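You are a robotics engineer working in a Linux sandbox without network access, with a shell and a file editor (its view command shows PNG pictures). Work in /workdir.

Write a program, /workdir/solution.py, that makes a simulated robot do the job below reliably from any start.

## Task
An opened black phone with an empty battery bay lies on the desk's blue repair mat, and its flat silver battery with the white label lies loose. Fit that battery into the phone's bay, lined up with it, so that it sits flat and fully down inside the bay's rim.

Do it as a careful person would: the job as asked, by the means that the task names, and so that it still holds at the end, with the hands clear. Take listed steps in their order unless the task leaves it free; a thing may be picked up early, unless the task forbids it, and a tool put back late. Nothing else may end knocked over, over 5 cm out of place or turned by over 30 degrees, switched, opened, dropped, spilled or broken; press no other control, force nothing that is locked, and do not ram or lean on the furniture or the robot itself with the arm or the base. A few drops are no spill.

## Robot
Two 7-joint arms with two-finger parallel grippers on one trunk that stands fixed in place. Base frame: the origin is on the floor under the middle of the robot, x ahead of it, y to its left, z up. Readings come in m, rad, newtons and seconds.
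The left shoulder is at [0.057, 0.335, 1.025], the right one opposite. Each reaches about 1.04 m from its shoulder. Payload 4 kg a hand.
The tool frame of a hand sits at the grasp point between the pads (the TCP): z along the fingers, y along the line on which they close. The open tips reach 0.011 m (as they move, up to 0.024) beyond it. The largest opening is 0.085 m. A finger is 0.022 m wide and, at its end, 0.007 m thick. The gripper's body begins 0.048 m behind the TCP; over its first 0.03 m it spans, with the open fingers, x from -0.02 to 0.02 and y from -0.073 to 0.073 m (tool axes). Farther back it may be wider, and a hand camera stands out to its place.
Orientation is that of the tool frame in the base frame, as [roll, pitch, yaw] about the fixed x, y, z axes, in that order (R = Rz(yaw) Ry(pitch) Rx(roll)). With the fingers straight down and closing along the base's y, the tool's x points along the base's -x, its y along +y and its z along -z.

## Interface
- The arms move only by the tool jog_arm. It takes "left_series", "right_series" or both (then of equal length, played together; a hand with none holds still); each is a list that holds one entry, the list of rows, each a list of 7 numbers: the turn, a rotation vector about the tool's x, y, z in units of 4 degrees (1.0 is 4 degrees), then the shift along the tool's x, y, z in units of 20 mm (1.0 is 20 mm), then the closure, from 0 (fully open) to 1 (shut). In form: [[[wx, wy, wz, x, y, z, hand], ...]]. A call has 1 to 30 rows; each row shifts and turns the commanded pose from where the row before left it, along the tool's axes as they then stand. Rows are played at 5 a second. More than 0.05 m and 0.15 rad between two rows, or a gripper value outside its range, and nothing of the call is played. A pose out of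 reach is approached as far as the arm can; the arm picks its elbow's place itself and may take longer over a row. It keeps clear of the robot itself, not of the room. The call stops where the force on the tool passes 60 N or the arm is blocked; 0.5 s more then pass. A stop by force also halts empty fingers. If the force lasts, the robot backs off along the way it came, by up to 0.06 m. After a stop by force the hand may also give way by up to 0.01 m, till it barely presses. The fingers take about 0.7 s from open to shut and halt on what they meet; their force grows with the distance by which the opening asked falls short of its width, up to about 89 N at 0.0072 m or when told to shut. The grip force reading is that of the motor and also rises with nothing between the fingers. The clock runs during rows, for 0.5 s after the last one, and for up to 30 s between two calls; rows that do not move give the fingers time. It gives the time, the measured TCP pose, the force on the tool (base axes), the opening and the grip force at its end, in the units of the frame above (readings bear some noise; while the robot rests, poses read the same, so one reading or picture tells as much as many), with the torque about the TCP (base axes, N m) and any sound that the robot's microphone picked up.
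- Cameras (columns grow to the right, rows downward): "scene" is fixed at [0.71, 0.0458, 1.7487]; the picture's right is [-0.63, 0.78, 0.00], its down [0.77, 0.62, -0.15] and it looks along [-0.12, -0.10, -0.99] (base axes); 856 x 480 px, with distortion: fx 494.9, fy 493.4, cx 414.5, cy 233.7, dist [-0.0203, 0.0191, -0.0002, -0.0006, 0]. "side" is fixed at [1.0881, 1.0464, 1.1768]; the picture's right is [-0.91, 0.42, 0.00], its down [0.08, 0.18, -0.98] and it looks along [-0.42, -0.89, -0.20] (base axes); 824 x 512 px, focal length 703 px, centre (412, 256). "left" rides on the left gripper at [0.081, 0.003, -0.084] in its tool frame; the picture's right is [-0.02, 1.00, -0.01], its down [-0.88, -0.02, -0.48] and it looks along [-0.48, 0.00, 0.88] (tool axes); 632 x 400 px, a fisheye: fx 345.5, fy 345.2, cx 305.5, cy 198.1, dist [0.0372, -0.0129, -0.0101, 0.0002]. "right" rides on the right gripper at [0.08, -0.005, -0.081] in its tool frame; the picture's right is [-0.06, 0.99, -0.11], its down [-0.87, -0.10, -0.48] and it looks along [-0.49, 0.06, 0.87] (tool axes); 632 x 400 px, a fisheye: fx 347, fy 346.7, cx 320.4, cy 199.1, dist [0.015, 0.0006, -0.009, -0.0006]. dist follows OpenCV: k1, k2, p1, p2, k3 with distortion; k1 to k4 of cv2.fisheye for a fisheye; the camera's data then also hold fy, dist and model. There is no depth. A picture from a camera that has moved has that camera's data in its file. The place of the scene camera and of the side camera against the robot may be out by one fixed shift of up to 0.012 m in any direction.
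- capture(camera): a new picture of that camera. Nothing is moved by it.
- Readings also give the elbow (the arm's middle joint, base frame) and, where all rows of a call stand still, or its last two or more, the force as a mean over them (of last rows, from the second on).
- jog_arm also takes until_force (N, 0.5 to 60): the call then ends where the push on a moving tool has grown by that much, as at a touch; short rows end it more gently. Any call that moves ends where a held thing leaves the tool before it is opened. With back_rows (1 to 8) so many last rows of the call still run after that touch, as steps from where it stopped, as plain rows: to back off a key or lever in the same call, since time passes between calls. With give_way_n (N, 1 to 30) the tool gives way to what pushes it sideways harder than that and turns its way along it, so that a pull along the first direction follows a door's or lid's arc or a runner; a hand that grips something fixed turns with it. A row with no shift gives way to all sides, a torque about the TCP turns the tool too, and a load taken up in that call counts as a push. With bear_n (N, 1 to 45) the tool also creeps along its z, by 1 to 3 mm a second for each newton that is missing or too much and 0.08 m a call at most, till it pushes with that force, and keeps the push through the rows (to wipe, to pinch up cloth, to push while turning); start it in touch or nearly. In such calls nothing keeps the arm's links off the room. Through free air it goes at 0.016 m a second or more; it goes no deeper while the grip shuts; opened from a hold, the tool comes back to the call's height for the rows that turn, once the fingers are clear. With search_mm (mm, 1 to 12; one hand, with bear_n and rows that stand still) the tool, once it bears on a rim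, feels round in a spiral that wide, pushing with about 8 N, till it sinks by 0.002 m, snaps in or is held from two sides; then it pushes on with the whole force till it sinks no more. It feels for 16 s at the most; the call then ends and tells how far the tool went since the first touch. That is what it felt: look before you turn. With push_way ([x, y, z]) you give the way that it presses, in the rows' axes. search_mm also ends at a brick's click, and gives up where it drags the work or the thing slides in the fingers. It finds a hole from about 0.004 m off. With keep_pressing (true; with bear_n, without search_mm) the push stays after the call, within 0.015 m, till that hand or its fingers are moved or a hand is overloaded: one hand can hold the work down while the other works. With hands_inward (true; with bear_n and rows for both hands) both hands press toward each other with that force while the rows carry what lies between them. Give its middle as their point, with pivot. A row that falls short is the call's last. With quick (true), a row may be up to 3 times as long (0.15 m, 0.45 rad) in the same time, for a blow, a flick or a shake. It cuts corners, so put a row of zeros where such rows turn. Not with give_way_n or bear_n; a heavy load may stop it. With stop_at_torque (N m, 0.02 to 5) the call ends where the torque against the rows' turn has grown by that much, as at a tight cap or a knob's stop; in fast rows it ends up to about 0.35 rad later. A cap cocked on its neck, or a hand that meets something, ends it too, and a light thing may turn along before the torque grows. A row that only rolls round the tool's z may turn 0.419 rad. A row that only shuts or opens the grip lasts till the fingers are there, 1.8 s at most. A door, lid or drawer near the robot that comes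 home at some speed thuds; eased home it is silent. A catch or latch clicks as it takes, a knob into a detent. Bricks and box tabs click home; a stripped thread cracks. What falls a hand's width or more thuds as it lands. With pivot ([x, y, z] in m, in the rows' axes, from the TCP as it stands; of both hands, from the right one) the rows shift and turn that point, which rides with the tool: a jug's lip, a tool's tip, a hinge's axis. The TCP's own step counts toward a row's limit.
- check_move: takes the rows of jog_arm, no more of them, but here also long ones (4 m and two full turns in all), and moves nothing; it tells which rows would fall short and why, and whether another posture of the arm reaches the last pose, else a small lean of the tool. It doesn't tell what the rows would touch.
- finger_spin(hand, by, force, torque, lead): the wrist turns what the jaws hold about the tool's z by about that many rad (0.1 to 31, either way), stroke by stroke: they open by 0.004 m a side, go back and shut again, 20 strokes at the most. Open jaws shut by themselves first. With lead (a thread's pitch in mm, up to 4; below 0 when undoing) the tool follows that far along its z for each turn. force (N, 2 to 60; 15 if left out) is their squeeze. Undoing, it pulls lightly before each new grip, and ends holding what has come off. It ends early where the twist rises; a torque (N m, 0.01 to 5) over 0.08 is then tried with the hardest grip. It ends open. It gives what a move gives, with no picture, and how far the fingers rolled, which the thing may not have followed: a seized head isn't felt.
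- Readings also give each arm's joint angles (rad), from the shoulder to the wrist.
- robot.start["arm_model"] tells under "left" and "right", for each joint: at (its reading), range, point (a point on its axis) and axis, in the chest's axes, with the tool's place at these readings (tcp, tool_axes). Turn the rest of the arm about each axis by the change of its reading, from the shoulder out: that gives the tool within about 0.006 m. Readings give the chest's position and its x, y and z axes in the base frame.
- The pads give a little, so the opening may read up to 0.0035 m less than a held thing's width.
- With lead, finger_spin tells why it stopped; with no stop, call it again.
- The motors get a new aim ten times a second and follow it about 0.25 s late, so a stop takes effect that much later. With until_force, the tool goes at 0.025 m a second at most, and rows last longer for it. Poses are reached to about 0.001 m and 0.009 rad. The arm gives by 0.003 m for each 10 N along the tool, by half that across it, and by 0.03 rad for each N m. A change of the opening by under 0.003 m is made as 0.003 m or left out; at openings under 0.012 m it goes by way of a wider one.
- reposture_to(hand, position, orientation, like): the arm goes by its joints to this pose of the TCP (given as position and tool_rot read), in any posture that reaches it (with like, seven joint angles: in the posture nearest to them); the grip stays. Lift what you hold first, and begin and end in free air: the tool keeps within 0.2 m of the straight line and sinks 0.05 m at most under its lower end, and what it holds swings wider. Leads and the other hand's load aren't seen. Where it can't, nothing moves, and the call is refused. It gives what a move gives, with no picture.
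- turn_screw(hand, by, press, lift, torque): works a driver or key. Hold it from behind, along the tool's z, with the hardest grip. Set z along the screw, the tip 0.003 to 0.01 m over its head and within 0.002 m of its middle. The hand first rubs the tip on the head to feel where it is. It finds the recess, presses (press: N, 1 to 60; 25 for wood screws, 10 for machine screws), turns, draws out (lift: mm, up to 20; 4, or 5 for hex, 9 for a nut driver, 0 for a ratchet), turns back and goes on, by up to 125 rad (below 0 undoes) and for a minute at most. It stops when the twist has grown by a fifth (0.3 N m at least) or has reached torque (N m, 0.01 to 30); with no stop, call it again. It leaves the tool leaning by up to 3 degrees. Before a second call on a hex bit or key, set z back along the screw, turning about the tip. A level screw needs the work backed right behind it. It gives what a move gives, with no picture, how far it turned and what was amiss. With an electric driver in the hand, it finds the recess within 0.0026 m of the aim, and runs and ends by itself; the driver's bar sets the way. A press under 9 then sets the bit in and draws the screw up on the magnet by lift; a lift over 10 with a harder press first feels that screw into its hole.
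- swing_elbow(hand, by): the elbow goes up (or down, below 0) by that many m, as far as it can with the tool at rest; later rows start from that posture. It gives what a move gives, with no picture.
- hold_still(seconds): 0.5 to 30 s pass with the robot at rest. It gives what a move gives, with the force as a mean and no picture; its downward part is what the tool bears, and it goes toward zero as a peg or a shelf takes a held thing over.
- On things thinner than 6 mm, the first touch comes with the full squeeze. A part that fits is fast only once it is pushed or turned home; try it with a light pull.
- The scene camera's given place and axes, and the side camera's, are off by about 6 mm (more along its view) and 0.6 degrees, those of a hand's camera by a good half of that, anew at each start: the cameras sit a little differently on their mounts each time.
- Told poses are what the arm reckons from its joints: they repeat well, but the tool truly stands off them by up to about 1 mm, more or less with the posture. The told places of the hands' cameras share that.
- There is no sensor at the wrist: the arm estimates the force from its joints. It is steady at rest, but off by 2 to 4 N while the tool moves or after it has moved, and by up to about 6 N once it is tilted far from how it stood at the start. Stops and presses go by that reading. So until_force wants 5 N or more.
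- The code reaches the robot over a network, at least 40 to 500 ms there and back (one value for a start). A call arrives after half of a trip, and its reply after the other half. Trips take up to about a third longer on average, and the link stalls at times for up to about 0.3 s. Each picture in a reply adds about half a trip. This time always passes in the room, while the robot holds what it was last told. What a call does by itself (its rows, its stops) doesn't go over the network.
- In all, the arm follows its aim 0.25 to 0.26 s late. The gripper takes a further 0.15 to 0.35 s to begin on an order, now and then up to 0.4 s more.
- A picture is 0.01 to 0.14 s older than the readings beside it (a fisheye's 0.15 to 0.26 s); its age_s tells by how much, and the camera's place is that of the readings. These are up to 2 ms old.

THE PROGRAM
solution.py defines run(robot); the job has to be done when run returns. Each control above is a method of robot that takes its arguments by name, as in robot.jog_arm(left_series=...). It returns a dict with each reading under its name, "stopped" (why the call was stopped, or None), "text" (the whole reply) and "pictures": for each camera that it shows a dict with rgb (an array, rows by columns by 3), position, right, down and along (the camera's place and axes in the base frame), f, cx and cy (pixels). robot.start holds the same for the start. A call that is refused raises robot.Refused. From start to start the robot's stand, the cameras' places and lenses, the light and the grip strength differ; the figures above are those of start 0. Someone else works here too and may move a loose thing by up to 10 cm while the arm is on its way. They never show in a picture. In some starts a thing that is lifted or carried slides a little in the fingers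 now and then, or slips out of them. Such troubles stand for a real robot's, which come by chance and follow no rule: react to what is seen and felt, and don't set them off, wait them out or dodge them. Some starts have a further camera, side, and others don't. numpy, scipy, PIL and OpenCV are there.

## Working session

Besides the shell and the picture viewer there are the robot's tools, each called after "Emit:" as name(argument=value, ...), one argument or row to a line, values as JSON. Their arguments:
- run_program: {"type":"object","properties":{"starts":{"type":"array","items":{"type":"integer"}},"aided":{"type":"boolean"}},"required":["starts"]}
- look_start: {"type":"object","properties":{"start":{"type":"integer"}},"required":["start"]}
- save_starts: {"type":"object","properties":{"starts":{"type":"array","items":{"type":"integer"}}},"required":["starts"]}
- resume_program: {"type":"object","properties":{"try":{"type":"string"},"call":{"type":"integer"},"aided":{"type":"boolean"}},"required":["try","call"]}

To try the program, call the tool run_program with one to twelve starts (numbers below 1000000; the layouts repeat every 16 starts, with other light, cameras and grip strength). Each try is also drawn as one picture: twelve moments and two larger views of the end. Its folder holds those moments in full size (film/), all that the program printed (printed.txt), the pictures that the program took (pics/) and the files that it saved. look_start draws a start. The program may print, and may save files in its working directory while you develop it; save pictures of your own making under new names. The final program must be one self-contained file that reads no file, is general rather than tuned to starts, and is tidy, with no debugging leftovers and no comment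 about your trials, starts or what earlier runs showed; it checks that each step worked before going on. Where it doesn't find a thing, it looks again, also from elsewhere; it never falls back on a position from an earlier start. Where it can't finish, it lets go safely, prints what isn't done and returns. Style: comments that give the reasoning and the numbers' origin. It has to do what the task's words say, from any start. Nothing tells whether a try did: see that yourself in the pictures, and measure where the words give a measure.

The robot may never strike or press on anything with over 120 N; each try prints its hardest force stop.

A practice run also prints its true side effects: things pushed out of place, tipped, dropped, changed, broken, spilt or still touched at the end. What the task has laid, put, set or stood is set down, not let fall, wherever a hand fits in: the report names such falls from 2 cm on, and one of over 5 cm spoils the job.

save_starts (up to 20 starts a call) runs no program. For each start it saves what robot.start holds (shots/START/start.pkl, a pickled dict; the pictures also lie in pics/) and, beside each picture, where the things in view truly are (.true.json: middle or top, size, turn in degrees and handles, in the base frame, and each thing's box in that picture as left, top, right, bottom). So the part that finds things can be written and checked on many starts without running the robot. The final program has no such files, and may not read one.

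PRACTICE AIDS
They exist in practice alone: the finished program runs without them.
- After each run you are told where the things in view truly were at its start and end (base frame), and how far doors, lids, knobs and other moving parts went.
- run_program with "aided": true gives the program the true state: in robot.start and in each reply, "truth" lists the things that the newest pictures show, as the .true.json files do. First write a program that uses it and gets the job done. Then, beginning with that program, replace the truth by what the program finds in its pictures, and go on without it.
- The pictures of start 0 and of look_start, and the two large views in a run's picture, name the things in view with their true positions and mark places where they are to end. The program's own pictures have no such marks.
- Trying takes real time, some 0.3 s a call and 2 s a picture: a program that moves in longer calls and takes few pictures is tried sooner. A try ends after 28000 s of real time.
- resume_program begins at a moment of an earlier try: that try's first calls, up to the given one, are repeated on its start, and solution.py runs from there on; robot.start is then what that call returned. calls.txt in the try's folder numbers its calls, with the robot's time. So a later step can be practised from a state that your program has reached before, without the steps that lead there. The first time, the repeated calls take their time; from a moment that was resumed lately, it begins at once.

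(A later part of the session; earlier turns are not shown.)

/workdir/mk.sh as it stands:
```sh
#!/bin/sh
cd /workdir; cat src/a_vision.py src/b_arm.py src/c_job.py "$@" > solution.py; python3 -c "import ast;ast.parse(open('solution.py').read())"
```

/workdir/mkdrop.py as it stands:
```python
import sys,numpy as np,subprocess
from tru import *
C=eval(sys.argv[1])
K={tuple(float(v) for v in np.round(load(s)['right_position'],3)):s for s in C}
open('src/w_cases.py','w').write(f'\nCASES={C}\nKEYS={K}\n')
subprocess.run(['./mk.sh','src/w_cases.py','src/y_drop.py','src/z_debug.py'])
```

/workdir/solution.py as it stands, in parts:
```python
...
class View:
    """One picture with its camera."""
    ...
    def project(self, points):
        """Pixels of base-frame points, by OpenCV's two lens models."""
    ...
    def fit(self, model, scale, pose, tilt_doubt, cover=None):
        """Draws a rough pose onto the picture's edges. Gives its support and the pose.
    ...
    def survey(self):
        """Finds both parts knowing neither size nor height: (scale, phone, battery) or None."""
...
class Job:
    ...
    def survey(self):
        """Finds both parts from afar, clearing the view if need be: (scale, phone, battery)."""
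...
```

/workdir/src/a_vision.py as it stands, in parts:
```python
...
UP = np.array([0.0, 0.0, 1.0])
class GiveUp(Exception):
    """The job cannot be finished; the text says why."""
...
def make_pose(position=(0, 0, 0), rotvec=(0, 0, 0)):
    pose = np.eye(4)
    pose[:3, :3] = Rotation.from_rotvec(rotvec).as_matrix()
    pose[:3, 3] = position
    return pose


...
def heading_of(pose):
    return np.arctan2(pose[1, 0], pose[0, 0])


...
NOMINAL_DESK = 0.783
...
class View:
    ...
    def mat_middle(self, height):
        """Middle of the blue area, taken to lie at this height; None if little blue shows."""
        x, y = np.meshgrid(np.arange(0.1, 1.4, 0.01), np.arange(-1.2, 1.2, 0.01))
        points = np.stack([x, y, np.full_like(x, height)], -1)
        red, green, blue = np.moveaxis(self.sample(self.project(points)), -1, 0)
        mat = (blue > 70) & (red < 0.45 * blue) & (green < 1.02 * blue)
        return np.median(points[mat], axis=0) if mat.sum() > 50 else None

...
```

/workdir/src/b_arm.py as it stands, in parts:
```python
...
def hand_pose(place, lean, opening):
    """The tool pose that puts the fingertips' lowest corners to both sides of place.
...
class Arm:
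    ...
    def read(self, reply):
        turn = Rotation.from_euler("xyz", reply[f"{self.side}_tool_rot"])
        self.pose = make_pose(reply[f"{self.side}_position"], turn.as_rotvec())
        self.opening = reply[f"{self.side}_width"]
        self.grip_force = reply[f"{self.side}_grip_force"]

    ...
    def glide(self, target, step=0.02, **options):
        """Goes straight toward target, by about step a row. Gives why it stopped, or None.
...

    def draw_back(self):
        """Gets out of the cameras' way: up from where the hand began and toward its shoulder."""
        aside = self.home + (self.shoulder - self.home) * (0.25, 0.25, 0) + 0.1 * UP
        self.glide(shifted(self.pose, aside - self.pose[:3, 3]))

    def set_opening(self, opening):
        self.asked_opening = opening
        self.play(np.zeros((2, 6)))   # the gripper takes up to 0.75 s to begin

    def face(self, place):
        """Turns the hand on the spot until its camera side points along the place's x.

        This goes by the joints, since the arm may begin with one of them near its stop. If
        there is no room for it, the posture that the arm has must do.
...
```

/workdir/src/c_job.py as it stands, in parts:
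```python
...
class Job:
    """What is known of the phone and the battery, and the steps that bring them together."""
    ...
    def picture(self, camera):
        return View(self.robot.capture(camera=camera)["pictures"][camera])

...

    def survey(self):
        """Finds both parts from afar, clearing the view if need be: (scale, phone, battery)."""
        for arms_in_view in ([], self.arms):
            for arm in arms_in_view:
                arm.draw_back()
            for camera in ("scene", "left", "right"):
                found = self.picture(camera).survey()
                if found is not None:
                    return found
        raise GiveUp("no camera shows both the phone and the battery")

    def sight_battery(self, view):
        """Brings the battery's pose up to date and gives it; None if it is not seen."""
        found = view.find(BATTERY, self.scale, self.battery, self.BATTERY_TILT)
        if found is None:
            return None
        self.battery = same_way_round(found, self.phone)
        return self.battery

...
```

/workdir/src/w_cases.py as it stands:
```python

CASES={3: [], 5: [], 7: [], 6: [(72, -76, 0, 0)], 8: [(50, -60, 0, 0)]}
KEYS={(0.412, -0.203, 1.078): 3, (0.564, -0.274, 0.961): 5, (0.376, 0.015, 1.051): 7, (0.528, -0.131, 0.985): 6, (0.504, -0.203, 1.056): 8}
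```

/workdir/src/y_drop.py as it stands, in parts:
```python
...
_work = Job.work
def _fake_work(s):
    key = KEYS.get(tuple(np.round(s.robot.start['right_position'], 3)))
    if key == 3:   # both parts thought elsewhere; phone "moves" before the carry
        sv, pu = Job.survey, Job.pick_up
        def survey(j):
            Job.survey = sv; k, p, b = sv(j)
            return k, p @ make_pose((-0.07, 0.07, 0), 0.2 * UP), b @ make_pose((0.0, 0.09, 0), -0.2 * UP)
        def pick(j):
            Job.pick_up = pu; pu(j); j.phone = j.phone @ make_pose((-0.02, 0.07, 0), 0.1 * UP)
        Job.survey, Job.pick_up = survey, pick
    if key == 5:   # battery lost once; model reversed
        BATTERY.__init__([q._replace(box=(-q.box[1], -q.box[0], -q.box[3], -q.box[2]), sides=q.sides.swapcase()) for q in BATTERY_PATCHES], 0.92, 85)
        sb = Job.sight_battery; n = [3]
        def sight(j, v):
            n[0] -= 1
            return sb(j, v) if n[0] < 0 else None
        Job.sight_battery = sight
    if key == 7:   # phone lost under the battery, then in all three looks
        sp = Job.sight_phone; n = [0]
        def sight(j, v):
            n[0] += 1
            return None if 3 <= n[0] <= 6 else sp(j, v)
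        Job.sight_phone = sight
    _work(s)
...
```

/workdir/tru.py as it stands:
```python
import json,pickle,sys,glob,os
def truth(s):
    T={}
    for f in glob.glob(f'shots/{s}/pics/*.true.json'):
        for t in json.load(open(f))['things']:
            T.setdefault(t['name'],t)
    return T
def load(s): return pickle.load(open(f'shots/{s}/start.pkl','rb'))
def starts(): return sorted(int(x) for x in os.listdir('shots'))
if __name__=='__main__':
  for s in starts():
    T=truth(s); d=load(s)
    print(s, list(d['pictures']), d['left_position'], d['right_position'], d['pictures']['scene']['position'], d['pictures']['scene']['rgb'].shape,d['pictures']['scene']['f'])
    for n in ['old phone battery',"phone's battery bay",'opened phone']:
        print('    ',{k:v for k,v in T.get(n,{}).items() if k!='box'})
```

Emit:
run_program(
  starts=[3,5,7,6,8],
)

```text
start 3: the program ran to its end; ended at 70 s after 35 calls; force stops 0; side effects: none; picture: runs/018_start3/film.png
truly, at the start (base frame, m): old phone battery middle [0.874, 0.0, 0.84], turned -139.0 degrees; phone's battery bay top [0.729, -0.074, 0.84], turned -139.0 degrees; computer mouse middle [0.534, -0.324, 0.854], turned -135.0 degrees; curved paper cutting middle [0.564, -0.231, 0.837], its own corners [[0.551, -0.218, 0.837], [0.546, -0.22, 0.837], [0.574, -0.251, 0.837], [0.584, -0.239, 0.837]], 100% lying open; mouse wheel middle [0.553, -0.343, 0.858], turned to 0.0 degrees (shut 0.0, open 360.0); mouse pad middle [0.531, -0.356, 0.835], turned -139.0 degrees; plastic pry sheet middle [0.604, -0.278, 0.837], its own corners [[0.61, -0.244, 0.837], [0.57, -0.275, 0.837], [0.618, -0.324, 0.837], [0.649, -0.285, 0.837]], 100% lying open; pointed paper cutting middle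 [0.588, -0.345, 0.837], its own corners [[0.579, -0.332, 0.837], [0.568, -0.342, 0.837], [0.602, -0.355, 0.837], [0.603, -0.353, 0.837]], 100% lying open; long paper cutting middle [0.652, -0.289, 0.836], its own corners [[0.652, -0.247, 0.834], [0.629, -0.325, 0.837], [0.641, -0.324, 0.837], [0.67, -0.265, 0.834]], 100% lying open; yellow-capped screwdriver middle [0.661, -0.165, 0.842], turned 153.0 degrees; bamboo toothbrush middle [0.695, -0.201, 0.845], turned -21.0 degrees; green screwdriver middle [0.69, -0.212, 0.842], turned 156.0 degrees; mouse cord middle [0.546, -0.506, 0.842]; opened phone middle [0.738, -0.067, 0.843], turned -139.0 degrees
truly, at the end (base frame, m): old phone battery middle [0.729, -0.074, 0.843], turned -139.0 degrees; phone's battery bay top [0.729, -0.074, 0.84], turned -139.0 degrees; opened phone middle [0.738, -0.067, 0.843], turned -139.0 degrees; yellow-capped screwdriver middle [0.661, -0.165, 0.842], turned 153.0 degrees; cased phone middle [0.876, -0.173, 0.922], turned -137.0 degrees; bamboo toothbrush middle [0.695, -0.201, 0.845], turned -21.0 degrees; green screwdriver middle [0.69, -0.212, 0.842], turned 156.0 degrees; silicone repair mat middle [0.895, -0.103, 0.84], turned -138.0 degrees; column clamp knob middle [0.901, -0.24, 1.009], turned to 0.0 degrees (shut 0.0, open 90.0); front camera module middle [0.789, -0.281, 0.839], turned -89.0 degrees; bubble wrap sleeve middle [0.971, -0.099, 0.896], its own corners [[0.932, -0.032, 0.839], [0.9, -0.131, 0.839], [1.009, -0.166, 0.956], [1.04, -0.067, 0.956]], 76% lying open; microscope focus block middle [0.958, -0.189, 1.031], slid to -0.0004 (shut -0.091, open 0.108); long paper cutting middle [0.652, -0.289, 0.836], its own corners [[0.652, -0.247, 0.834], [0.629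, -0.325, 0.837], [0.641, -0.324, 0.837], [0.67, -0.265, 0.834]], 100% lying open; curved paper cutting middle [0.564, -0.231, 0.837], its own corners [[0.551, -0.218, 0.837], [0.546, -0.22, 0.837], [0.574, -0.251, 0.837], [0.584, -0.239, 0.837]], 100% lying open; focus knob middle [0.97, -0.179, 1.007], turned to -10.7 degrees (shut -108.0, open 360.0); SIM card middle [0.794, -0.299, 0.838], turned -117.0 degrees
truly, parts that move: mouse wheel turns from 0 (shut) to 360 (open) degrees: 0 at the start, 0 to 0 on the way, 0 at the end; left desk drawer slides from 0 (shut) to 333 (open) mm: 0 at the start, 0 to 0 on the way, 0 at the end; focus knob turns from -108 (shut) to 360 (open) degrees: -4.7 at the start, -10.7 to -4.7 on the way, -10.7 at the end; microscope focus block slides from -91 (shut) to 108 (open) mm: -0.2 at the start, -0.4 to -0.2 on the way, -0.4 at the end; right screw box lid turns from 0 (shut) to 110 (open) degrees: -0 at the start, -0 to -0 on the way, -0 at the end; column clamp knob turns from 0 (shut) to 90 (open) degrees: 0 at the start, 0 to 0 on the way, 0 at the end
The battery sits flat and fully down in the phone's bay.
rel [ 0.36  0.07  2.73  0.07  0.   -0.07] k 1.060 drop -0.3 ['pick_up', 'insert']

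start 5: the program ran to its end; ended at 88 s after 48 calls; force stops 0; side effects: none; picture: runs/018_start5/film.png
truly, at the start (base frame, m): old phone battery middle [0.822, -0.033, 0.742], turned -137.0 degrees; phone's battery bay top [0.696, -0.104, 0.741], turned -137.0 degrees; mouse wheel middle [0.55, -0.348, 0.757], turned to 0.0 degrees (shut 0.0, open 360.0); computer mouse middle [0.533, -0.332, 0.754], turned -133.0 degrees; curved paper cutting middle [0.557, -0.249, 0.739], its own corners [[0.544, -0.238, 0.739], [0.54, -0.24, 0.739], [0.565, -0.266, 0.739], [0.574, -0.255, 0.739]], 100% lying open; plastic pry sheet middle [0.593, -0.289, 0.739], its own corners [[0.598, -0.258, 0.739], [0.563, -0.287, 0.739], [0.607, -0.329, 0.739], [0.633, -0.293, 0.739]], 100% lying open; pointed paper cutting middle [0.582, -0.348, 0.739], its own corners [[0.573, -0.337, 0.739], [0.564, -0.347, 0.739], [0.595, -0.355, 0.739], [0.595, -0.354, 0.739]], 100% lying open; long paper cutting middle [0.636, -0.297, 0.738], its own corners [[0.635, -0.26, 0.736], [0.617, -0.329, 0.739], [0.628, -0.328, 0.739], [0.651, -0.275, 0.736]], 100% lying open; mouse pad middle [0.531, -0.36, 0.737], turned -137.0 degrees; yellow-capped screwdriver middle [0.639, -0.187, 0.743], turned 155.0 degrees; green screwdriver middle [0.667, -0.227, 0.743], turned 159.0 degrees; bamboo toothbrush middle [0.671, -0.217, 0.746], turned -19.0 degrees; front camera module middle [0.757, -0.285, 0.741], turned -87.0 degrees; SIM card middle [0.762, -0.3, 0.739], turned -115.0 degrees; laptop's Space key middle [0.723, -0.475, 0.806], slid to -0.0 (shut 0.0, open 0.001); column clamp knob middle [0.854, -0.244, 0.891], turned to 0.0 degrees (shut 0.0, open 90.0)
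truly, at the end (base frame, m): old phone battery middle [0.696, -0.105, 0.744], turned -137.0 degrees; phone's battery bay top [0.697, -0.104, 0.741], turned -137.0 degrees; opened phone middle [0.704, -0.097, 0.744], turned -137.0 degrees; yellow-capped screwdriver middle [0.639, -0.187, 0.743], turned 155.0 degrees; cased phone middle [0.829, -0.186, 0.813], turned -135.0 degrees; bamboo toothbrush middle [0.671, -0.217, 0.746], turned -19.0 degrees; green screwdriver middle [0.667, -0.227, 0.743], turned 159.0 degrees; silicone repair mat middle [0.844, -0.123, 0.741], turned -136.0 degrees; column clamp knob middle [0.854, -0.244, 0.891], turned to 0.0 degrees (shut 0.0, open 90.0); microscope focus block middle [0.903, -0.198, 0.91], slid to -0.0003 (shut -0.081, open 0.095); focus knob middle [0.913, -0.188, 0.89], turned to -8.3 degrees (shut -108.0, open 360.0); bubble wrap sleeve middle [0.911, -0.118, 0.792], its own corners [[0.874, -0.06, 0.741], [0.85, -0.148, 0.741], [0.947, -0.175, 0.844], [0.971, -0.087, 0.844]], 77% lying open; front camera module middle [0.757, -0.285, 0.741], turned -87.0 degrees; curved paper cutting middle [0.557, -0.249, 0.739], its own corners [[0.544, -0.238, 0.739], [0.54, -0.24, 0.739], [0.565, -0.266, 0.739], [0.574, -0.255, 0.739]], 100% lying open; long paper cutting middle [0.636, -0.297, 0.738], its own corners [[0.635, -0.26, 0.736], [0.617, -0.329, 0.739], [0.628, -0.328, 0.739], [0.651, -0.275, 0.736]], 100% lying open; SIM card middle [0.762, -0.3, 0.739], turned -115.0 degrees
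truly, parts that move: mouse wheel turns from 0 (shut) to 360 (open) degrees: 0 at the start, 0 to 0 on the way, 0 at the end; laptop's Space key slides from 0 (shut) to 1 (open) mm: -0 at the start, -0 to -0 on the way, -0 at the end; column clamp knob turns from 0 (shut) to 90 (open) degrees: 0 at the start, 0 to 0 on the way, 0 at the end; microscope focus block slides from -81 (shut) to 95 (open) mm: -0.1 at the start, -0.3 to -0.1 on the way, -0.3 at the end; focus knob turns from -108 (shut) to 360 (open) degrees: -2.9 at the start, -8.3 to -2.9 on the way, -8.3 at the end; left desk drawer slides from 0 (shut) to 295 (open) mm: 0 at the start, 0 to 0 on the way, 0 at the end; microscope head slides from -11 (shut) to 38 (open) mm: -0.3 at the start, -0.3 to -0.3 on the way, -0.3 at the end; zoom knob turns from 0 (shut) to 180 (open) degrees: 0 at the start, 0 to 0 on the way, 0 at the end
Looking again, as the battery was out of the hand camera's sight.
The battery sits flat and fully down in the phone's bay.
rel [-0.77  0.1   2.58 -0.2  -0.14 -0.07] k 0.939 drop -0.6 ['pick_up', 'insert']

start 7: the program ran to its end; ended at 101 s after 54 calls; force stops 0; side effects: none; picture: runs/018_start7/film.png
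truly, at the start (base frame, m): old phone battery middle [0.604, 0.615, 0.831], turned -97.0 degrees; phone's battery bay top [0.549, 0.466, 0.831], turned -97.0 degrees; computer mouse middle [0.574, 0.159, 0.845], turned -93.0 degrees; mouse pad middle [0.593, 0.134, 0.827], turned -97.0 degrees; mouse wheel middle [0.6, 0.157, 0.848], turned to 0.0 degrees (shut 0.0, open 360.0); opened phone middle [0.551, 0.477, 0.834], turned -97.0 degrees; curved paper cutting middle [0.535, 0.245, 0.828], its own corners [[0.516, 0.246, 0.828], [0.514, 0.241, 0.828], [0.554, 0.237, 0.828], [0.554, 0.252, 0.828]], 100% lying open; pointed paper cutting middle [0.626, 0.181, 0.828], its own corners [[0.611, 0.183, 0.828], [0.611, 0.168, 0.828], [0.642, 0.184, 0.828], [0.642, 0.185, 0.828]], 100% lying open; plastic pry sheet middle [0.594, 0.238, 0.828], its own corners [[0.576, 0.266, 0.828], [0.567, 0.218, 0.828], [0.634, 0.213, 0.828], [0.631, 0.262, 0.828]], 100% lying open; yellow-capped screwdriver middle [0.56, 0.356, 0.833], turned -165.0 degrees; glass dish middle [0.648, -0.166, 0.839], turned -97.0 degrees; mouse cord middle [0.703, 0.036, 0.833]; cased phone middle [0.719, 0.491, 0.911], turned -95.0 degrees; bamboo toothbrush middle [0.608, 0.353, 0.835], turned 22.0 degrees; microscope focus block middle [0.789, 0.534, 1.017], slid to -0.0001 (shut -0.089, open 0.105); column clamp knob middle [0.782, 0.46, 0.995], turned to 0.0 degrees (shut 0.0, open 90.0)
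truly, at the end (base frame, m): old phone battery middle [0.548, 0.466, 0.834], turned -97.0 degrees; phone's battery bay top [0.549, 0.465, 0.831], turned -97.0 degrees; opened phone middle [0.55, 0.477, 0.834], turned -97.0 degrees; yellow-capped screwdriver middle [0.56, 0.356, 0.833], turned -165.0 degrees; cased phone middle [0.719, 0.491, 0.911], turned -95.0 degrees; bamboo toothbrush middle [0.608, 0.353, 0.835], turned 22.0 degrees; green screwdriver middle [0.612, 0.342, 0.833], turned -161.0 degrees; chip middle [0.692, 0.435, 0.829], turned -97.0 degrees; silicone repair mat middle [0.687, 0.555, 0.831], turned -95.0 degrees; column clamp knob middle [0.782, 0.46, 0.995], turned to 0.0 degrees (shut 0.0, open 90.0); bubble wrap sleeve middle [0.74, 0.607, 0.886], its own corners [[0.667, 0.629, 0.83], [0.709, 0.538, 0.83], [0.81, 0.584, 0.943], [0.768, 0.676, 0.944]], 77% lying open; front camera module middle [0.728, 0.357, 0.83], turned -47.0 degrees; microscope focus block middle [0.789, 0.534, 1.016], slid to -0.0005 (shut -0.089, open 0.105); focus knob middle [0.791, 0.549, 0.994], turned to -17.6 degrees (shut -108.0, open 360.0); long paper cutting middle [0.635, 0.261, 0.827], its own corners [[0.608, 0.292, 0.825], [0.643, 0.221, 0.828], [0.651, 0.23, 0.828], [0.633, 0.29, 0.825]], 100% lying open; curved paper cutting middle [0.535, 0.245, 0.828], its own corners [[0.516, 0.246, 0.828], [0.514, 0.241, 0.828], [0.554, 0.237, 0.828], [0.554, 0.252, 0.828]], 100% lying open
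truly, parts that move: mouse wheel turns from 0 (shut) to 360 (open) degrees: 0 at the start, 0 to 0 on the way, 0 at the end; microscope focus block slides from -89 (shut) to 105 (open) mm: -0.1 at the start, -0.5 to -0.1 on the way, -0.5 at the end; column clamp knob turns from 0 (shut) to 90 (open) degrees: 0 at the start, 0 to 0 on the way, 0 at the end; focus knob turns from -108 (shut) to 360 (open) degrees: -3.2 at the start, -17.6 to -3.2 on the way, -17.6 at the end; left desk drawer slides from 0 (shut) to 324 (open) mm: -0 at the start, -0 to -0 on the way, 0 at the end; microscope head slides from -13 (shut) to 42 (open) mm: -0.7 at the start, -0.7 to -0.7 on the way, -0.7 at the end
Looking again, as the arm stopped in row 9 (left hand): the held thing left the tool; the commanded pose is now the measured one.
Looking again, as the phone was out of the hand camera's sight.
The battery sits flat and fully down in the phone's bay.
rel [ 0.53  0.63  2.73 -0.2  -0.08 -0.66] k 1.037 drop 7.0 ['pick_up', 'slide_home', 'slide_home']

start 6: the program ran to its end; ended at 82 s after 49 calls; force stops 0; side effects: none; picture: runs/018_start6/film.png
truly, at the start (base frame, m): old phone battery middle [0.818, 0.166, 0.732], turned -128.0 degrees; phone's battery bay top [0.708, 0.079, 0.731], turned -128.0 degrees; computer mouse middle [0.584, -0.163, 0.744], turned -124.0 degrees; curved paper cutting middle [0.595, -0.08, 0.729], its own corners [[0.581, -0.071, 0.729], [0.577, -0.074, 0.729], [0.605, -0.095, 0.729], [0.612, -0.083, 0.729]], 100% lying open; mouse pad middle [0.587, -0.191, 0.728], turned -128.0 degrees; pointed paper cutting middle [0.633, -0.172, 0.729], its own corners [[0.623, -0.163, 0.729], [0.616, -0.173, 0.729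], [0.646, -0.178, 0.729], [0.647, -0.176, 0.729]], 100% lying open; plastic pry sheet middle [0.636, -0.113, 0.729], its own corners [[0.635, -0.083, 0.729], [0.606, -0.116, 0.729], [0.655, -0.15, 0.729], [0.674, -0.112, 0.729]], 100% lying open; long paper cutting middle [0.678, -0.114, 0.728], its own corners [[0.672, -0.079, 0.726], [0.664, -0.148, 0.729], [0.675, -0.145, 0.729], [0.689, -0.092, 0.726]], 100% lying open; yellow-capped screwdriver middle [0.665, -0.008, 0.733], turned 164.0 degrees; green screwdriver middle [0.698, -0.043, 0.733], turned 167.0 degrees; bamboo toothbrush middle [0.7, -0.033, 0.736], turned -10.0 degrees; mouse cord middle [0.624, -0.315, 0.733]; opened phone middle [0.714, 0.087, 0.734], turned -128.0 degrees; laptop's AltGr key middle [0.75, -0.32, 0.794], slid to -0.0 (shut 0.0, open 0.001); laptop's Menu key middle [0.738, -0.335, 0.794], slid to -0.0 (shut 0.0, open 0.001); laptop's Del key middle [0.726, -0.35, 0.794], slid to -0.0 (shut 0.0, open 0.001)
truly, at the end (base frame, m): old phone battery middle [0.708, 0.08, 0.734], turned -128.0 degrees; phone's battery bay top [0.708, 0.079, 0.731], turned -128.0 degrees; opened phone middle [0.714, 0.087, 0.734], turned -128.0 degrees; cased phone middle [0.846, 0.019, 0.801], turned -136.0 degrees; yellow-capped screwdriver middle [0.665, -0.008, 0.733], turned 164.0 degrees; bamboo toothbrush middle [0.7, -0.033, 0.736], turned -10.0 degrees; green screwdriver middle [0.698, -0.043, 0.733], turned 167.0 degrees; silicone repair mat middle [0.852, 0.083, 0.731], turned -127.0 degrees; column clamp knob middle [0.88, -0.034, 0.876], turned to 0.0 degrees (shut 0.0, open 90.0); microscope focus block middle [0.92, 0.018, 0.895], slid to -0.0006 (shut -0.079, open 0.092); focus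 knob middle [0.929, 0.028, 0.875], turned to -21.3 degrees (shut -108.0, open 360.0); bubble wrap sleeve middle [0.917, 0.097, 0.779], its own corners [[0.872, 0.148, 0.731], [0.861, 0.06, 0.731], [0.96, 0.047, 0.829], [0.971, 0.136, 0.829]], 79% lying open; front camera module middle [0.792, -0.086, 0.731], turned -78.0 degrees; long paper cutting middle [0.678, -0.114, 0.728], its own corners [[0.672, -0.079, 0.726], [0.664, -0.148, 0.729], [0.675, -0.145, 0.729], [0.689, -0.092, 0.726]], 100% lying open; curved paper cutting middle [0.595, -0.08, 0.729], its own corners [[0.581, -0.071, 0.729], [0.577, -0.074, 0.729], [0.605, -0.095, 0.729], [0.612, -0.083, 0.729]], 100% lying open; SIM card middle [0.799, -0.099, 0.729], turned -106.0 degrees
truly, parts that move: laptop's AltGr key slides from 0 (shut) to 1 (open) mm: -0 at the start, -0 to -0 on the way, -0 at the end; laptop's Menu key slides from 0 (shut) to 1 (open) mm: -0 at the start, -0 to -0 on the way, -0 at the end; laptop's Del key slides from 0 (shut) to 1 (open) mm: -0 at the start, -0 to -0 on the way, -0 at the end; column clamp knob turns from 0 (shut) to 90 (open) degrees: 0 at the start, 0 to 0 on the way, 0 at the end; microscope focus block slides from -79 (shut) to 92 (open) mm: -0.1 at the start, -0.6 to -0.1 on the way, -0.6 at the end; focus knob turns from -108 (shut) to 360 (open) degrees: -6.3 at the start, -21.3 to -6.3 on the way, -21.3 at the end; left desk drawer slides from 0 (shut) to 286 (open) mm: 0 at the start, 0 to 0 on the way, 0 at the end
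DROP 72 -76 0 0
Looking again, as test.
The battery sits flat and fully down in the phone's bay.
rel [ 1.4   0.43  2.88 -0.42  0.15  0.18] k 0.924 drop -1.6 ['pick_up', 'pick_up', 'insert']

start 8: the program ran to its end; ended at 79 s after 47 calls; force stops 0; side effects: none; picture: runs/018_start8/film.png
truly, at the start (base frame, m): old phone battery middle [0.802, 0.048, 0.843], turned -134.0 degrees; phone's battery bay top [0.666, -0.039, 0.843], turned -134.0 degrees; curved paper cutting middle [0.518, -0.209, 0.84], its own corners [[0.503, -0.198, 0.84], [0.499, -0.2, 0.84], [0.529, -0.228, 0.84], [0.538, -0.215, 0.84]], 100% lying open; computer mouse middle [0.496, -0.304, 0.857], turned -130.0 degrees; mouse wheel middle [0.516, -0.321, 0.861], turned to -0.0 degrees (shut 0.0, open 360.0); plastic pry sheet middle [0.561, -0.252, 0.841], its own corners [[0.564, -0.217, 0.841], [0.527, -0.252, 0.841], [0.579, -0.296, 0.841], [0.606, -0.255, 0.841]], 100% lying open; long paper cutting middle [0.61, -0.258, 0.839], its own corners [[0.606, -0.217, 0.837], [0.59, -0.296, 0.841], [0.602, -0.293, 0.84], [0.626, -0.233, 0.837]], 100% lying open; pointed paper cutting middle [0.552, -0.319, 0.84], its own corners [[0.542, -0.308, 0.84], [0.532, -0.319, 0.84], [0.567, -0.327, 0.84], [0.567, -0.326, 0.84]], 100% lying open; yellow-capped screwdriver middle [0.607, -0.135, 0.845], turned 158.0 degrees; mouse pad middle [0.496, -0.336, 0.839], turned -134.0 degrees; green screwdriver middle [0.64, -0.179, 0.845], turned 162.0 degrees; bamboo toothbrush middle [0.644, -0.167, 0.848], turned -16.0 degrees; opened phone middle [0.674, -0.031, 0.846], turned -134.0 degrees; side key strip middle [0.75, -0.264, 0.841], turned 174.0 degrees; mouse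 cord middle [0.525, -0.483, 0.845]; cased phone middle [0.819, -0.123, 0.921], turned -132.0 degrees
truly, at the end (base frame, m): old phone battery middle [0.666, -0.039, 0.846], turned -134.0 degrees; phone's battery bay top [0.666, -0.039, 0.843], turned -134.0 degrees; opened phone middle [0.674, -0.031, 0.846], turned -134.0 degrees; yellow-capped screwdriver middle [0.607, -0.135, 0.845], turned 158.0 degrees; cased phone middle [0.819, -0.123, 0.921], turned -132.0 degrees; bamboo toothbrush middle [0.644, -0.167, 0.848], turned -16.0 degrees; green screwdriver middle [0.64, -0.179, 0.845], turned 162.0 degrees; silicone repair mat middle [0.832, -0.052, 0.843], turned -133.0 degrees; bubble wrap sleeve middle [0.908, -0.042, 0.899], its own corners [[0.862, 0.021, 0.843], [0.84, -0.079, 0.843], [0.951, -0.104, 0.958], [0.972, -0.004, 0.958]], 76% lying open; front camera module middle [0.744, -0.238, 0.843], turned -84.0 degrees; microscope focus block middle [0.902, -0.132, 1.032], slid to -0.0004 (shut -0.091, open 0.107); focus knob middle [0.913, -0.12, 1.009], turned to -13.4 degrees (shut -108.0, open 360.0); long paper cutting middle [0.61, -0.258, 0.839], its own corners [[0.606, -0.217, 0.837], [0.59, -0.296, 0.841], [0.602, -0.293, 0.84], [0.626, -0.233, 0.837]], 100% lying open; curved paper cutting middle [0.518, -0.209, 0.84], its own corners [[0.503, -0.198, 0.84], [0.499, -0.2, 0.84], [0.529, -0.228, 0.84], [0.538, -0.215, 0.84]], 100% lying open; SIM card middle [0.751, -0.255, 0.841], turned -112.0 degrees; flux bottle cap middle [0.916, -0.12, 0.896], turned -134.0 degrees
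truly, parts that move: mouse wheel turns from 0 (shut) to 360 (open) degrees: -0 at the start, -0 to -0 on the way, -0 at the end; microscope focus block slides from -91 (shut) to 107 (open) mm: -0.1 at the start, -0.4 to -0.1 on the way, -0.4 at the end; focus knob turns from -108 (shut) to 360 (open) degrees: -3 at the start, -13.4 to -3 on the way, -13.4 at the end; left desk drawer slides from 0 (shut) to 330 (open) mm: 0 at the start, 0 to 0 on the way, 0 at the end
DROP 50 -60 0 0
Looking again, as test.
The battery sits flat and fully down in the phone's bay.
rel [ 0.4  -0.19  2.63 -0.1  -0.11 -0.07] k 1.054 drop -0.1 ['pick_up', 'pick_up', 'insert']
```

Emit:
save_starts(
  starts=[70001,70002,70003,70004,70005,70006,70007,70008,70009,70010,70011,70012,70013,70014,70015,70016,70017,70018,70019,70020],
)

```text
shots/70001: start.pkl, pics/000_scene.true.json, pics/000_right.true.json, pics/000_left.true.json, pics/000_side.true.json
shots/70002: start.pkl, pics/000_scene.true.json, pics/000_right.true.json, pics/000_left.true.json, pics/000_side.true.json
shots/70003: start.pkl, pics/000_scene.true.json, pics/000_right.true.json, pics/000_left.true.json, pics/000_side.true.json
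shots/70004: start.pkl, pics/000_scene.true.json, pics/000_right.true.json, pics/000_left.true.json, pics/000_side.true.json
shots/70005: start.pkl, pics/000_scene.true.json, pics/000_right.true.json, pics/000_left.true.json, pics/000_side.true.json
shots/70006: start.pkl, pics/000_scene.true.json, pics/000_right.true.json, pics/000_left.true.json, pics/000_side.true.json
shots/70007: start.pkl, pics/000_scene.true.json, pics/000_right.true.json, pics/000_left.true.json, pics/000_side.true.json
shots/70008: start.pkl, pics/000_scene.true.json, pics/000_right.true.json, pics/000_left.true.json, pics/000_side.true.json
shots/70009: start.pkl, pics/000_scene.true.json, pics/000_right.true.json, pics/000_left.true.json, pics/000_side.true.json
shots/70010: start.pkl, pics/000_scene.true.json, pics/000_right.true.json, pics/000_left.true.json, pics/000_side.true.json
shots/70011: start.pkl, pics/000_scene.true.json, pics/000_right.true.json, pics/000_left.true.json, pics/000_side.true.json
shots/70012: start.pkl, pics/000_scene.true.json, pics/000_right.true.json, pics/000_left.true.json, pics/000_side.true.json
shots/70013: start.pkl, pics/000_scene.true.json, pics/000_right.true.json, pics/000_left.true.json, pics/000_side.true.json
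shots/70014: start.pkl, pics/000_scene.true.json, pics/000_right.true.json, pics/000_left.true.json, pics/000_side.true.json
shots/70015: start.pkl, pics/000_scene.true.json, pics/000_right.true.json, pics/000_left.true.json, pics/000_side.true.json
shots/70016: start.pkl, pics/000_scene.true.json, pics/000_right.true.json, pics/000_left.true.json, pics/000_side.true.json
shots/70017: start.pkl, pics/000_scene.true.json, pics/000_right.true.json, pics/000_left.true.json, pics/000_side.true.json
shots/70018: start.pkl, pics/000_scene.true.json, pics/000_right.true.json, pics/000_left.true.json, pics/000_side.true.json
shots/70019: start.pkl, pics/000_scene.true.json, pics/000_right.true.json, pics/000_left.true.json, pics/000_side.true.json
shots/70020: start.pkl, pics/000_scene.true.json, pics/000_right.true.json, pics/000_left.true.json, pics/000_side.true.json
```

Emit:
save_starts(
  starts=[412301,412302,412303,412304,412305,412306,412307,412308,412309,412310,412311,412312,412313,412314,412315,412316,412317,412318,412319,412320],
)

```text
shots/412301: start.pkl, pics/000_scene.true.json, pics/000_right.true.json, pics/000_left.true.json, pics/000_side.true.json
shots/412302: start.pkl, pics/000_scene.true.json, pics/000_right.true.json, pics/000_left.true.json, pics/000_side.true.json
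shots/412303: start.pkl, pics/000_scene.true.json, pics/000_right.true.json, pics/000_left.true.json, pics/000_side.true.json
shots/412304: start.pkl, pics/000_scene.true.json, pics/000_right.true.json, pics/000_left.true.json, pics/000_side.true.json
shots/412305: start.pkl, pics/000_scene.true.json, pics/000_right.true.json, pics/000_left.true.json, pics/000_side.true.json
shots/412306: start.pkl, pics/000_scene.true.json, pics/000_right.true.json, pics/000_left.true.json, pics/000_side.true.json
shots/412307: start.pkl, pics/000_scene.true.json, pics/000_right.true.json, pics/000_left.true.json, pics/000_side.true.json
shots/412308: start.pkl, pics/000_scene.true.json, pics/000_right.true.json, pics/000_left.true.json, pics/000_side.true.json
shots/412309: start.pkl, pics/000_scene.true.json, pics/000_right.true.json, pics/000_left.true.json, pics/000_side.true.json
shots/412310: start.pkl, pics/000_scene.true.json, pics/000_right.true.json, pics/000_left.true.json, pics/000_side.true.json
shots/412311: start.pkl, pics/000_scene.true.json, pics/000_right.true.json, pics/000_left.true.json, pics/000_side.true.json
shots/412312: start.pkl, pics/000_scene.true.json, pics/000_right.true.json, pics/000_left.true.json, pics/000_side.true.json
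shots/412313: start.pkl, pics/000_scene.true.json, pics/000_right.true.json, pics/000_left.true.json, pics/000_side.true.json
shots/412314: start.pkl, pics/000_scene.true.json, pics/000_right.true.json, pics/000_left.true.json, pics/000_side.true.json
shots/412315: start.pkl, pics/000_scene.true.json, pics/000_right.true.json, pics/000_left.true.json, pics/000_side.true.json
shots/412316: start.pkl, pics/000_scene.true.json, pics/000_right.true.json, pics/000_left.true.json, pics/000_side.true.json
shots/412317: start.pkl, pics/000_scene.true.json, pics/000_right.true.json, pics/000_left.true.json, pics/000_side.true.json
shots/412318: start.pkl, pics/000_scene.true.json, pics/000_right.true.json, pics/000_left.true.json, pics/000_side.true.json
shots/412319: start.pkl, pics/000_scene.true.json, pics/000_right.true.json, pics/000_left.true.json, pics/000_side.true.json
shots/412320: start.pkl, pics/000_scene.true.json, pics/000_right.true.json, pics/000_left.true.json, pics/000_side.true.json
```

```bash
cd /workdir && ./mk.sh && nproc && cat > t_survey2.py <<'E'
import sys,numpy as np,time
from multiprocessing import Pool
from tru import *
import solution as S, cv2
cv2.setNumThreads(1)
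cam=sys.argv[1]
def one(s):
    d=load(s); T=truth(s); v=S.View(d['pictures'][cam]); r=v.survey()
    b=T.get("phone's battery bay"); a=T.get('old phone battery')
    if r is None or a is None or b is None: return s,None
    k,ph,ba=r
    sp=v.fit(S.PHONE,k,ph,0.003)[0]; sb=v.fit(S.BATTERY,k,v.fit(S.BATTERY,k,ba,0.003)[1],0.003)[0]
    y=np.radians(b['yaw']+180); dd=np.array(a['centre'])-b['top']
    rel=np.array([dd[0]*np.cos(y)+dd[1]*np.sin(y),-dd[0]*np.sin(y)+dd[1]*np.cos(y)])*1e3/k
    return s,[sp,sb,np.linalg.norm(ph[:2,3]-b['top'][:2])*1e3,np.linalg.norm(ba[:2,3]-a['centre'][:2])*1e3,(ph[2,3]-b['top'][2]+0.0026)*1e3,*rel,(a['yaw']-b['yaw']+180)%360-180,d['pictures'][cam]['rgb'].mean()]
if __name__=='__main__':
    R=Pool().map(one,starts())
    print(len(R),'failed',[s for s,r in R if r is None])
    A=np.array([[s]+r for s,r in R if r]); np.set_printoptions(precision=2,suppress=True,linewidth=200)
    print('sp sb eph eba ez relx rely yaw bright'); print(A[:,1:].min(0)); print(A[:,1:].max(0))
    print(A[np.argsort(A[:,2])[:5]]); print(A[np.argsort(A[:,1])[:5]])
E
OMP_NUM_THREADS=1 python3 t_survey2.py scene
```

```text
2
104 failed []
sp sb eph eba ez relx rely yaw bright
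[  0.95   0.93   0.37   0.45 -11.26 145.45 -36.93   0.    68.84]
[  0.99   1.    19.51  19.56  11.76 150.78 -33.37   0.   117.26]
[[ 50011.        0.97      0.93      2.84      4.09     -3.97    148.99    -34.61      0.       91.75]
 [412306.        0.98      0.97      1.89      0.68     -1.96    148.6     -34.65      0.       87.58]
 [412317.        0.96      0.98     19.04     18.42    -11.26    149.76    -35.28      0.       88.44]
 [     9.        0.96      0.99      8.8       9.22      1.67    149.44    -35.22      0.       93.64]
 [   308.        0.95      0.99      1.07      0.96     -5.11    147.48    -33.71      0.       99.13]]
[[   308.        0.95      0.99      1.07      0.96     -5.11    147.48    -33.71      0.       99.13]
 [412305.        0.95      1.        4.17      2.23     -3.96    149.27    -35.84      0.       86.37]
 [    10.        0.95      1.       14.58     12.06     -0.83    147.14    -35.07      0.       95.41]
 [    16.        0.96      1.        4.77      6.77     -0.26    147.15    -34.07      0.      105.55]
 [ 70005.        0.96      1.        7.58      7.88      2.95    148.47    -35.92      0.       91.85]]
```

```bash
cd /workdir && python3 - <<'E'
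from tru import *
import solution as S, numpy as np, cv2
ims=[]
for s in (50011,412306,412317):
    d=load(s); v=S.View(d['pictures']['scene']); k,ph,ba=v.survey()
    c=v.project(ba[:3,3]).astype(int); print(s,c,v.image.shape)
    im=cv2.copyMakeBorder(d['pictures']['scene']['rgb'],50,50,50,50,cv2.BORDER_CONSTANT)[c[1]:c[1]+100,c[0]:c[0]+100]
    ims.append(cv2.resize(im,None,fx=3.5,fy=3.5,interpolation=cv2.INTER_CUBIC))
cv2.imwrite('low1.png',np.hstack(ims)[...,::-1])
m=[]
for s in starts():
    d=load(s); v=S.View(d['pictures']['scene']); a=truth(s)['old phone battery']; p=v.project(np.array(a['centre'])); m.append((min(p[0],p[1],v.image.shape[1]-p[0],v.image.shape[0]-p[1]).round(),s))
print(sorted(m)[:8])
E
(OMP_NUM_THREADS=1 python3 t_survey2.py left; OMP_NUM_THREADS=1 python3 t_survey2.py right) | grep -A3 failed | cut -c1-400
```

```text
50011 [489 193] (480, 856, 3)
412306 [353 397] (480, 856, 3)
412317 [508 345] (480, 856, 3)
[(np.float64(41.0), 412315), (np.float64(45.0), 18), (np.float64(45.0), 70006), (np.float64(47.0), 22), (np.float64(50.0), 70012), (np.float64(52.0), 412307), (np.float64(53.0), 4), (np.float64(53.0), 1006)]
104 failed [0, 1, 2, 3, 4, 5, 6, 8, 9, 10, 12, 13, 14, 15, 16, 17, 18, 19, 20, 21, 22, 24, 25, 26, 28, 29, 30, 31, 32, 33, 34, 35, 200, 201, 202, 210, 305, 307, 308, 311, 1000, 1001, 1002, 1004, 1005, 1006, 1007, 50008, 50009, 50010, 50012, 50013, 50014, 50015, 70001, 70002, 70003, 70004, 70005, 70006, 70008, 70009, 70010, 70012, 70013, 70014, 70015, 70016, 70017, 70018, 70019, 70020, 412301, 4123
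sp sb eph eba ez relx rely yaw bright
[  0.87   0.94   0.38   0.95  -7.51 146.51 -34.75   0.    74.75]
[  0.96   1.     9.37   7.9    0.9  148.7  -34.38   0.    99.75]
--
104 failed [0, 1, 2, 3, 4, 5, 6, 7, 8, 9, 10, 11, 12, 13, 14, 15, 16, 17, 18, 19, 20, 21, 22, 23, 24, 25, 26, 27, 28, 29, 30, 31, 32, 33, 34, 35, 200, 201, 202, 210, 305, 307, 308, 311, 1000, 1001, 1002, 1003, 1004, 1005, 1006, 1007, 50008, 50009, 50010, 50011, 50012, 50013, 50014, 50015, 70001, 70002, 70003, 70004, 70005, 70006, 70007, 70008, 70009, 70010, 70011, 70012, 70013, 70014, 70015, 70016
sp sb eph eba ez relx rely yaw brightTraceback (most recent call last):
  File "/workdir/t_survey2.py", line 20, in <module>
    print('sp sb eph eba ez relx rely yaw bright'); print(A[:,1:].min(0)); print(A[:,1:].max(0))
                                                          ~^^^^^^
IndexError: too many indices for array: array is 1-dimensional, but 2 were indexed
```

View /workdir/low1.png

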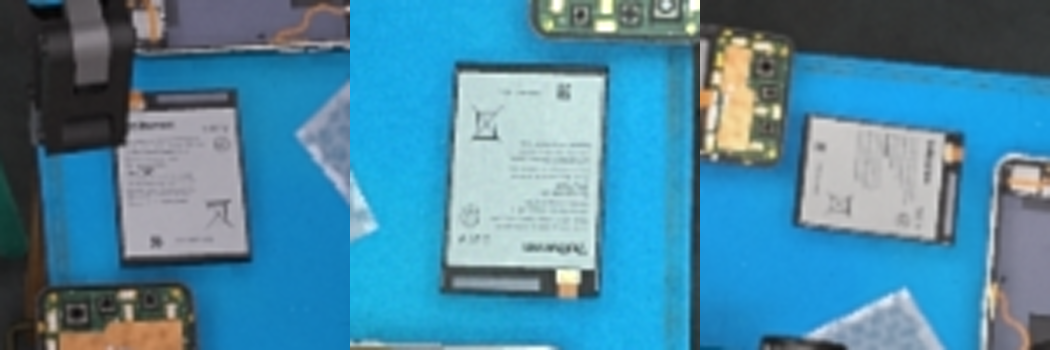

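```bash
cd /workdir && python3 - <<'E'
p='src/b_arm.py'; s=open(p).read()
a=s.index('    def draw_back'); b=s.index('    def set_opening')
s=s[:a]+s[b:]+'''
    def draw_back(self):
        """Gets out of the way: plumb, above where the hand began and toward its shoulder."""
        aside = self.home + (self.shoulder - self.home) * (0.25, 0.25, 0) + 0.1 * UP
        self.glide(hand_pose(make_pose(aside, heading_of(self.pose) * UP), 0, self.opening))

    def peer_at(self, point):
        """Aims the camera at a point on the desk, from far enough off to take in the whole mat."""
        x, y, _ = point - self.shoulder
        place = make_pose(point, np.arctan2(y, x) * UP) @ make_pose((-0.25, 0, 0.25))
        self.face(place)
        self.glide(hand_pose(place, self.LEANS[-1], self.opening))
'''
open(p,'w').write(s)
p='src/c_job.py'; s=open(p).read()
a=s.index('    def survey(self)'); b=s.index('    def sight_battery')
s=s[:a]+'''    def far_views(self):
        """Pictures of the desk: as it is, with the arms out of the way, and from a hand."""
        yield self.picture("scene")
        for arm in self.arms:
            arm.draw_back()
        scene = self.picture("scene")
        yield scene
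        mat = scene.mat_middle(NOMINAL_DESK)
        if mat is not None:
            nearest = min(self.arms, key=lambda arm: np.linalg.norm(mat - arm.shoulder))
            nearest.peer_at(mat)
            view = self.picture(nearest.side)
            nearest.draw_back()
            yield view

    def survey(self):
        """Finds both parts from afar: (scale, phone, battery)."""
        for view in self.far_views():
            found = view.survey()
            if found is not None:
                return found
        raise GiveUp("no camera shows both the phone and the battery")

'''+s[b:]
open(p,'w').write(s)
p='src/y_drop.py'; s=open(p).read()
s=s.replace('''    _work(s)
''','''    if key in (11, 15):   # scene camera blind; phone lost once under the battery
        sv = View.survey
        View.survey = lambda v: sv(v) if v.camera.get('model') == 'fisheye' else None
        sp = Job.sight_phone; n = [0]
        def sight(j, v):
            n[0] += j.holding
            return None if j.holding and n[0] == (1 if key == 11 else 2) else sp(j, v)
        Job.sight_phone = sight
    _work(s)
''')
open(p,'w').write(s)
E
python3 mkdrop.py "{11:[], 15:[]}"
```

```text
(no output)
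```

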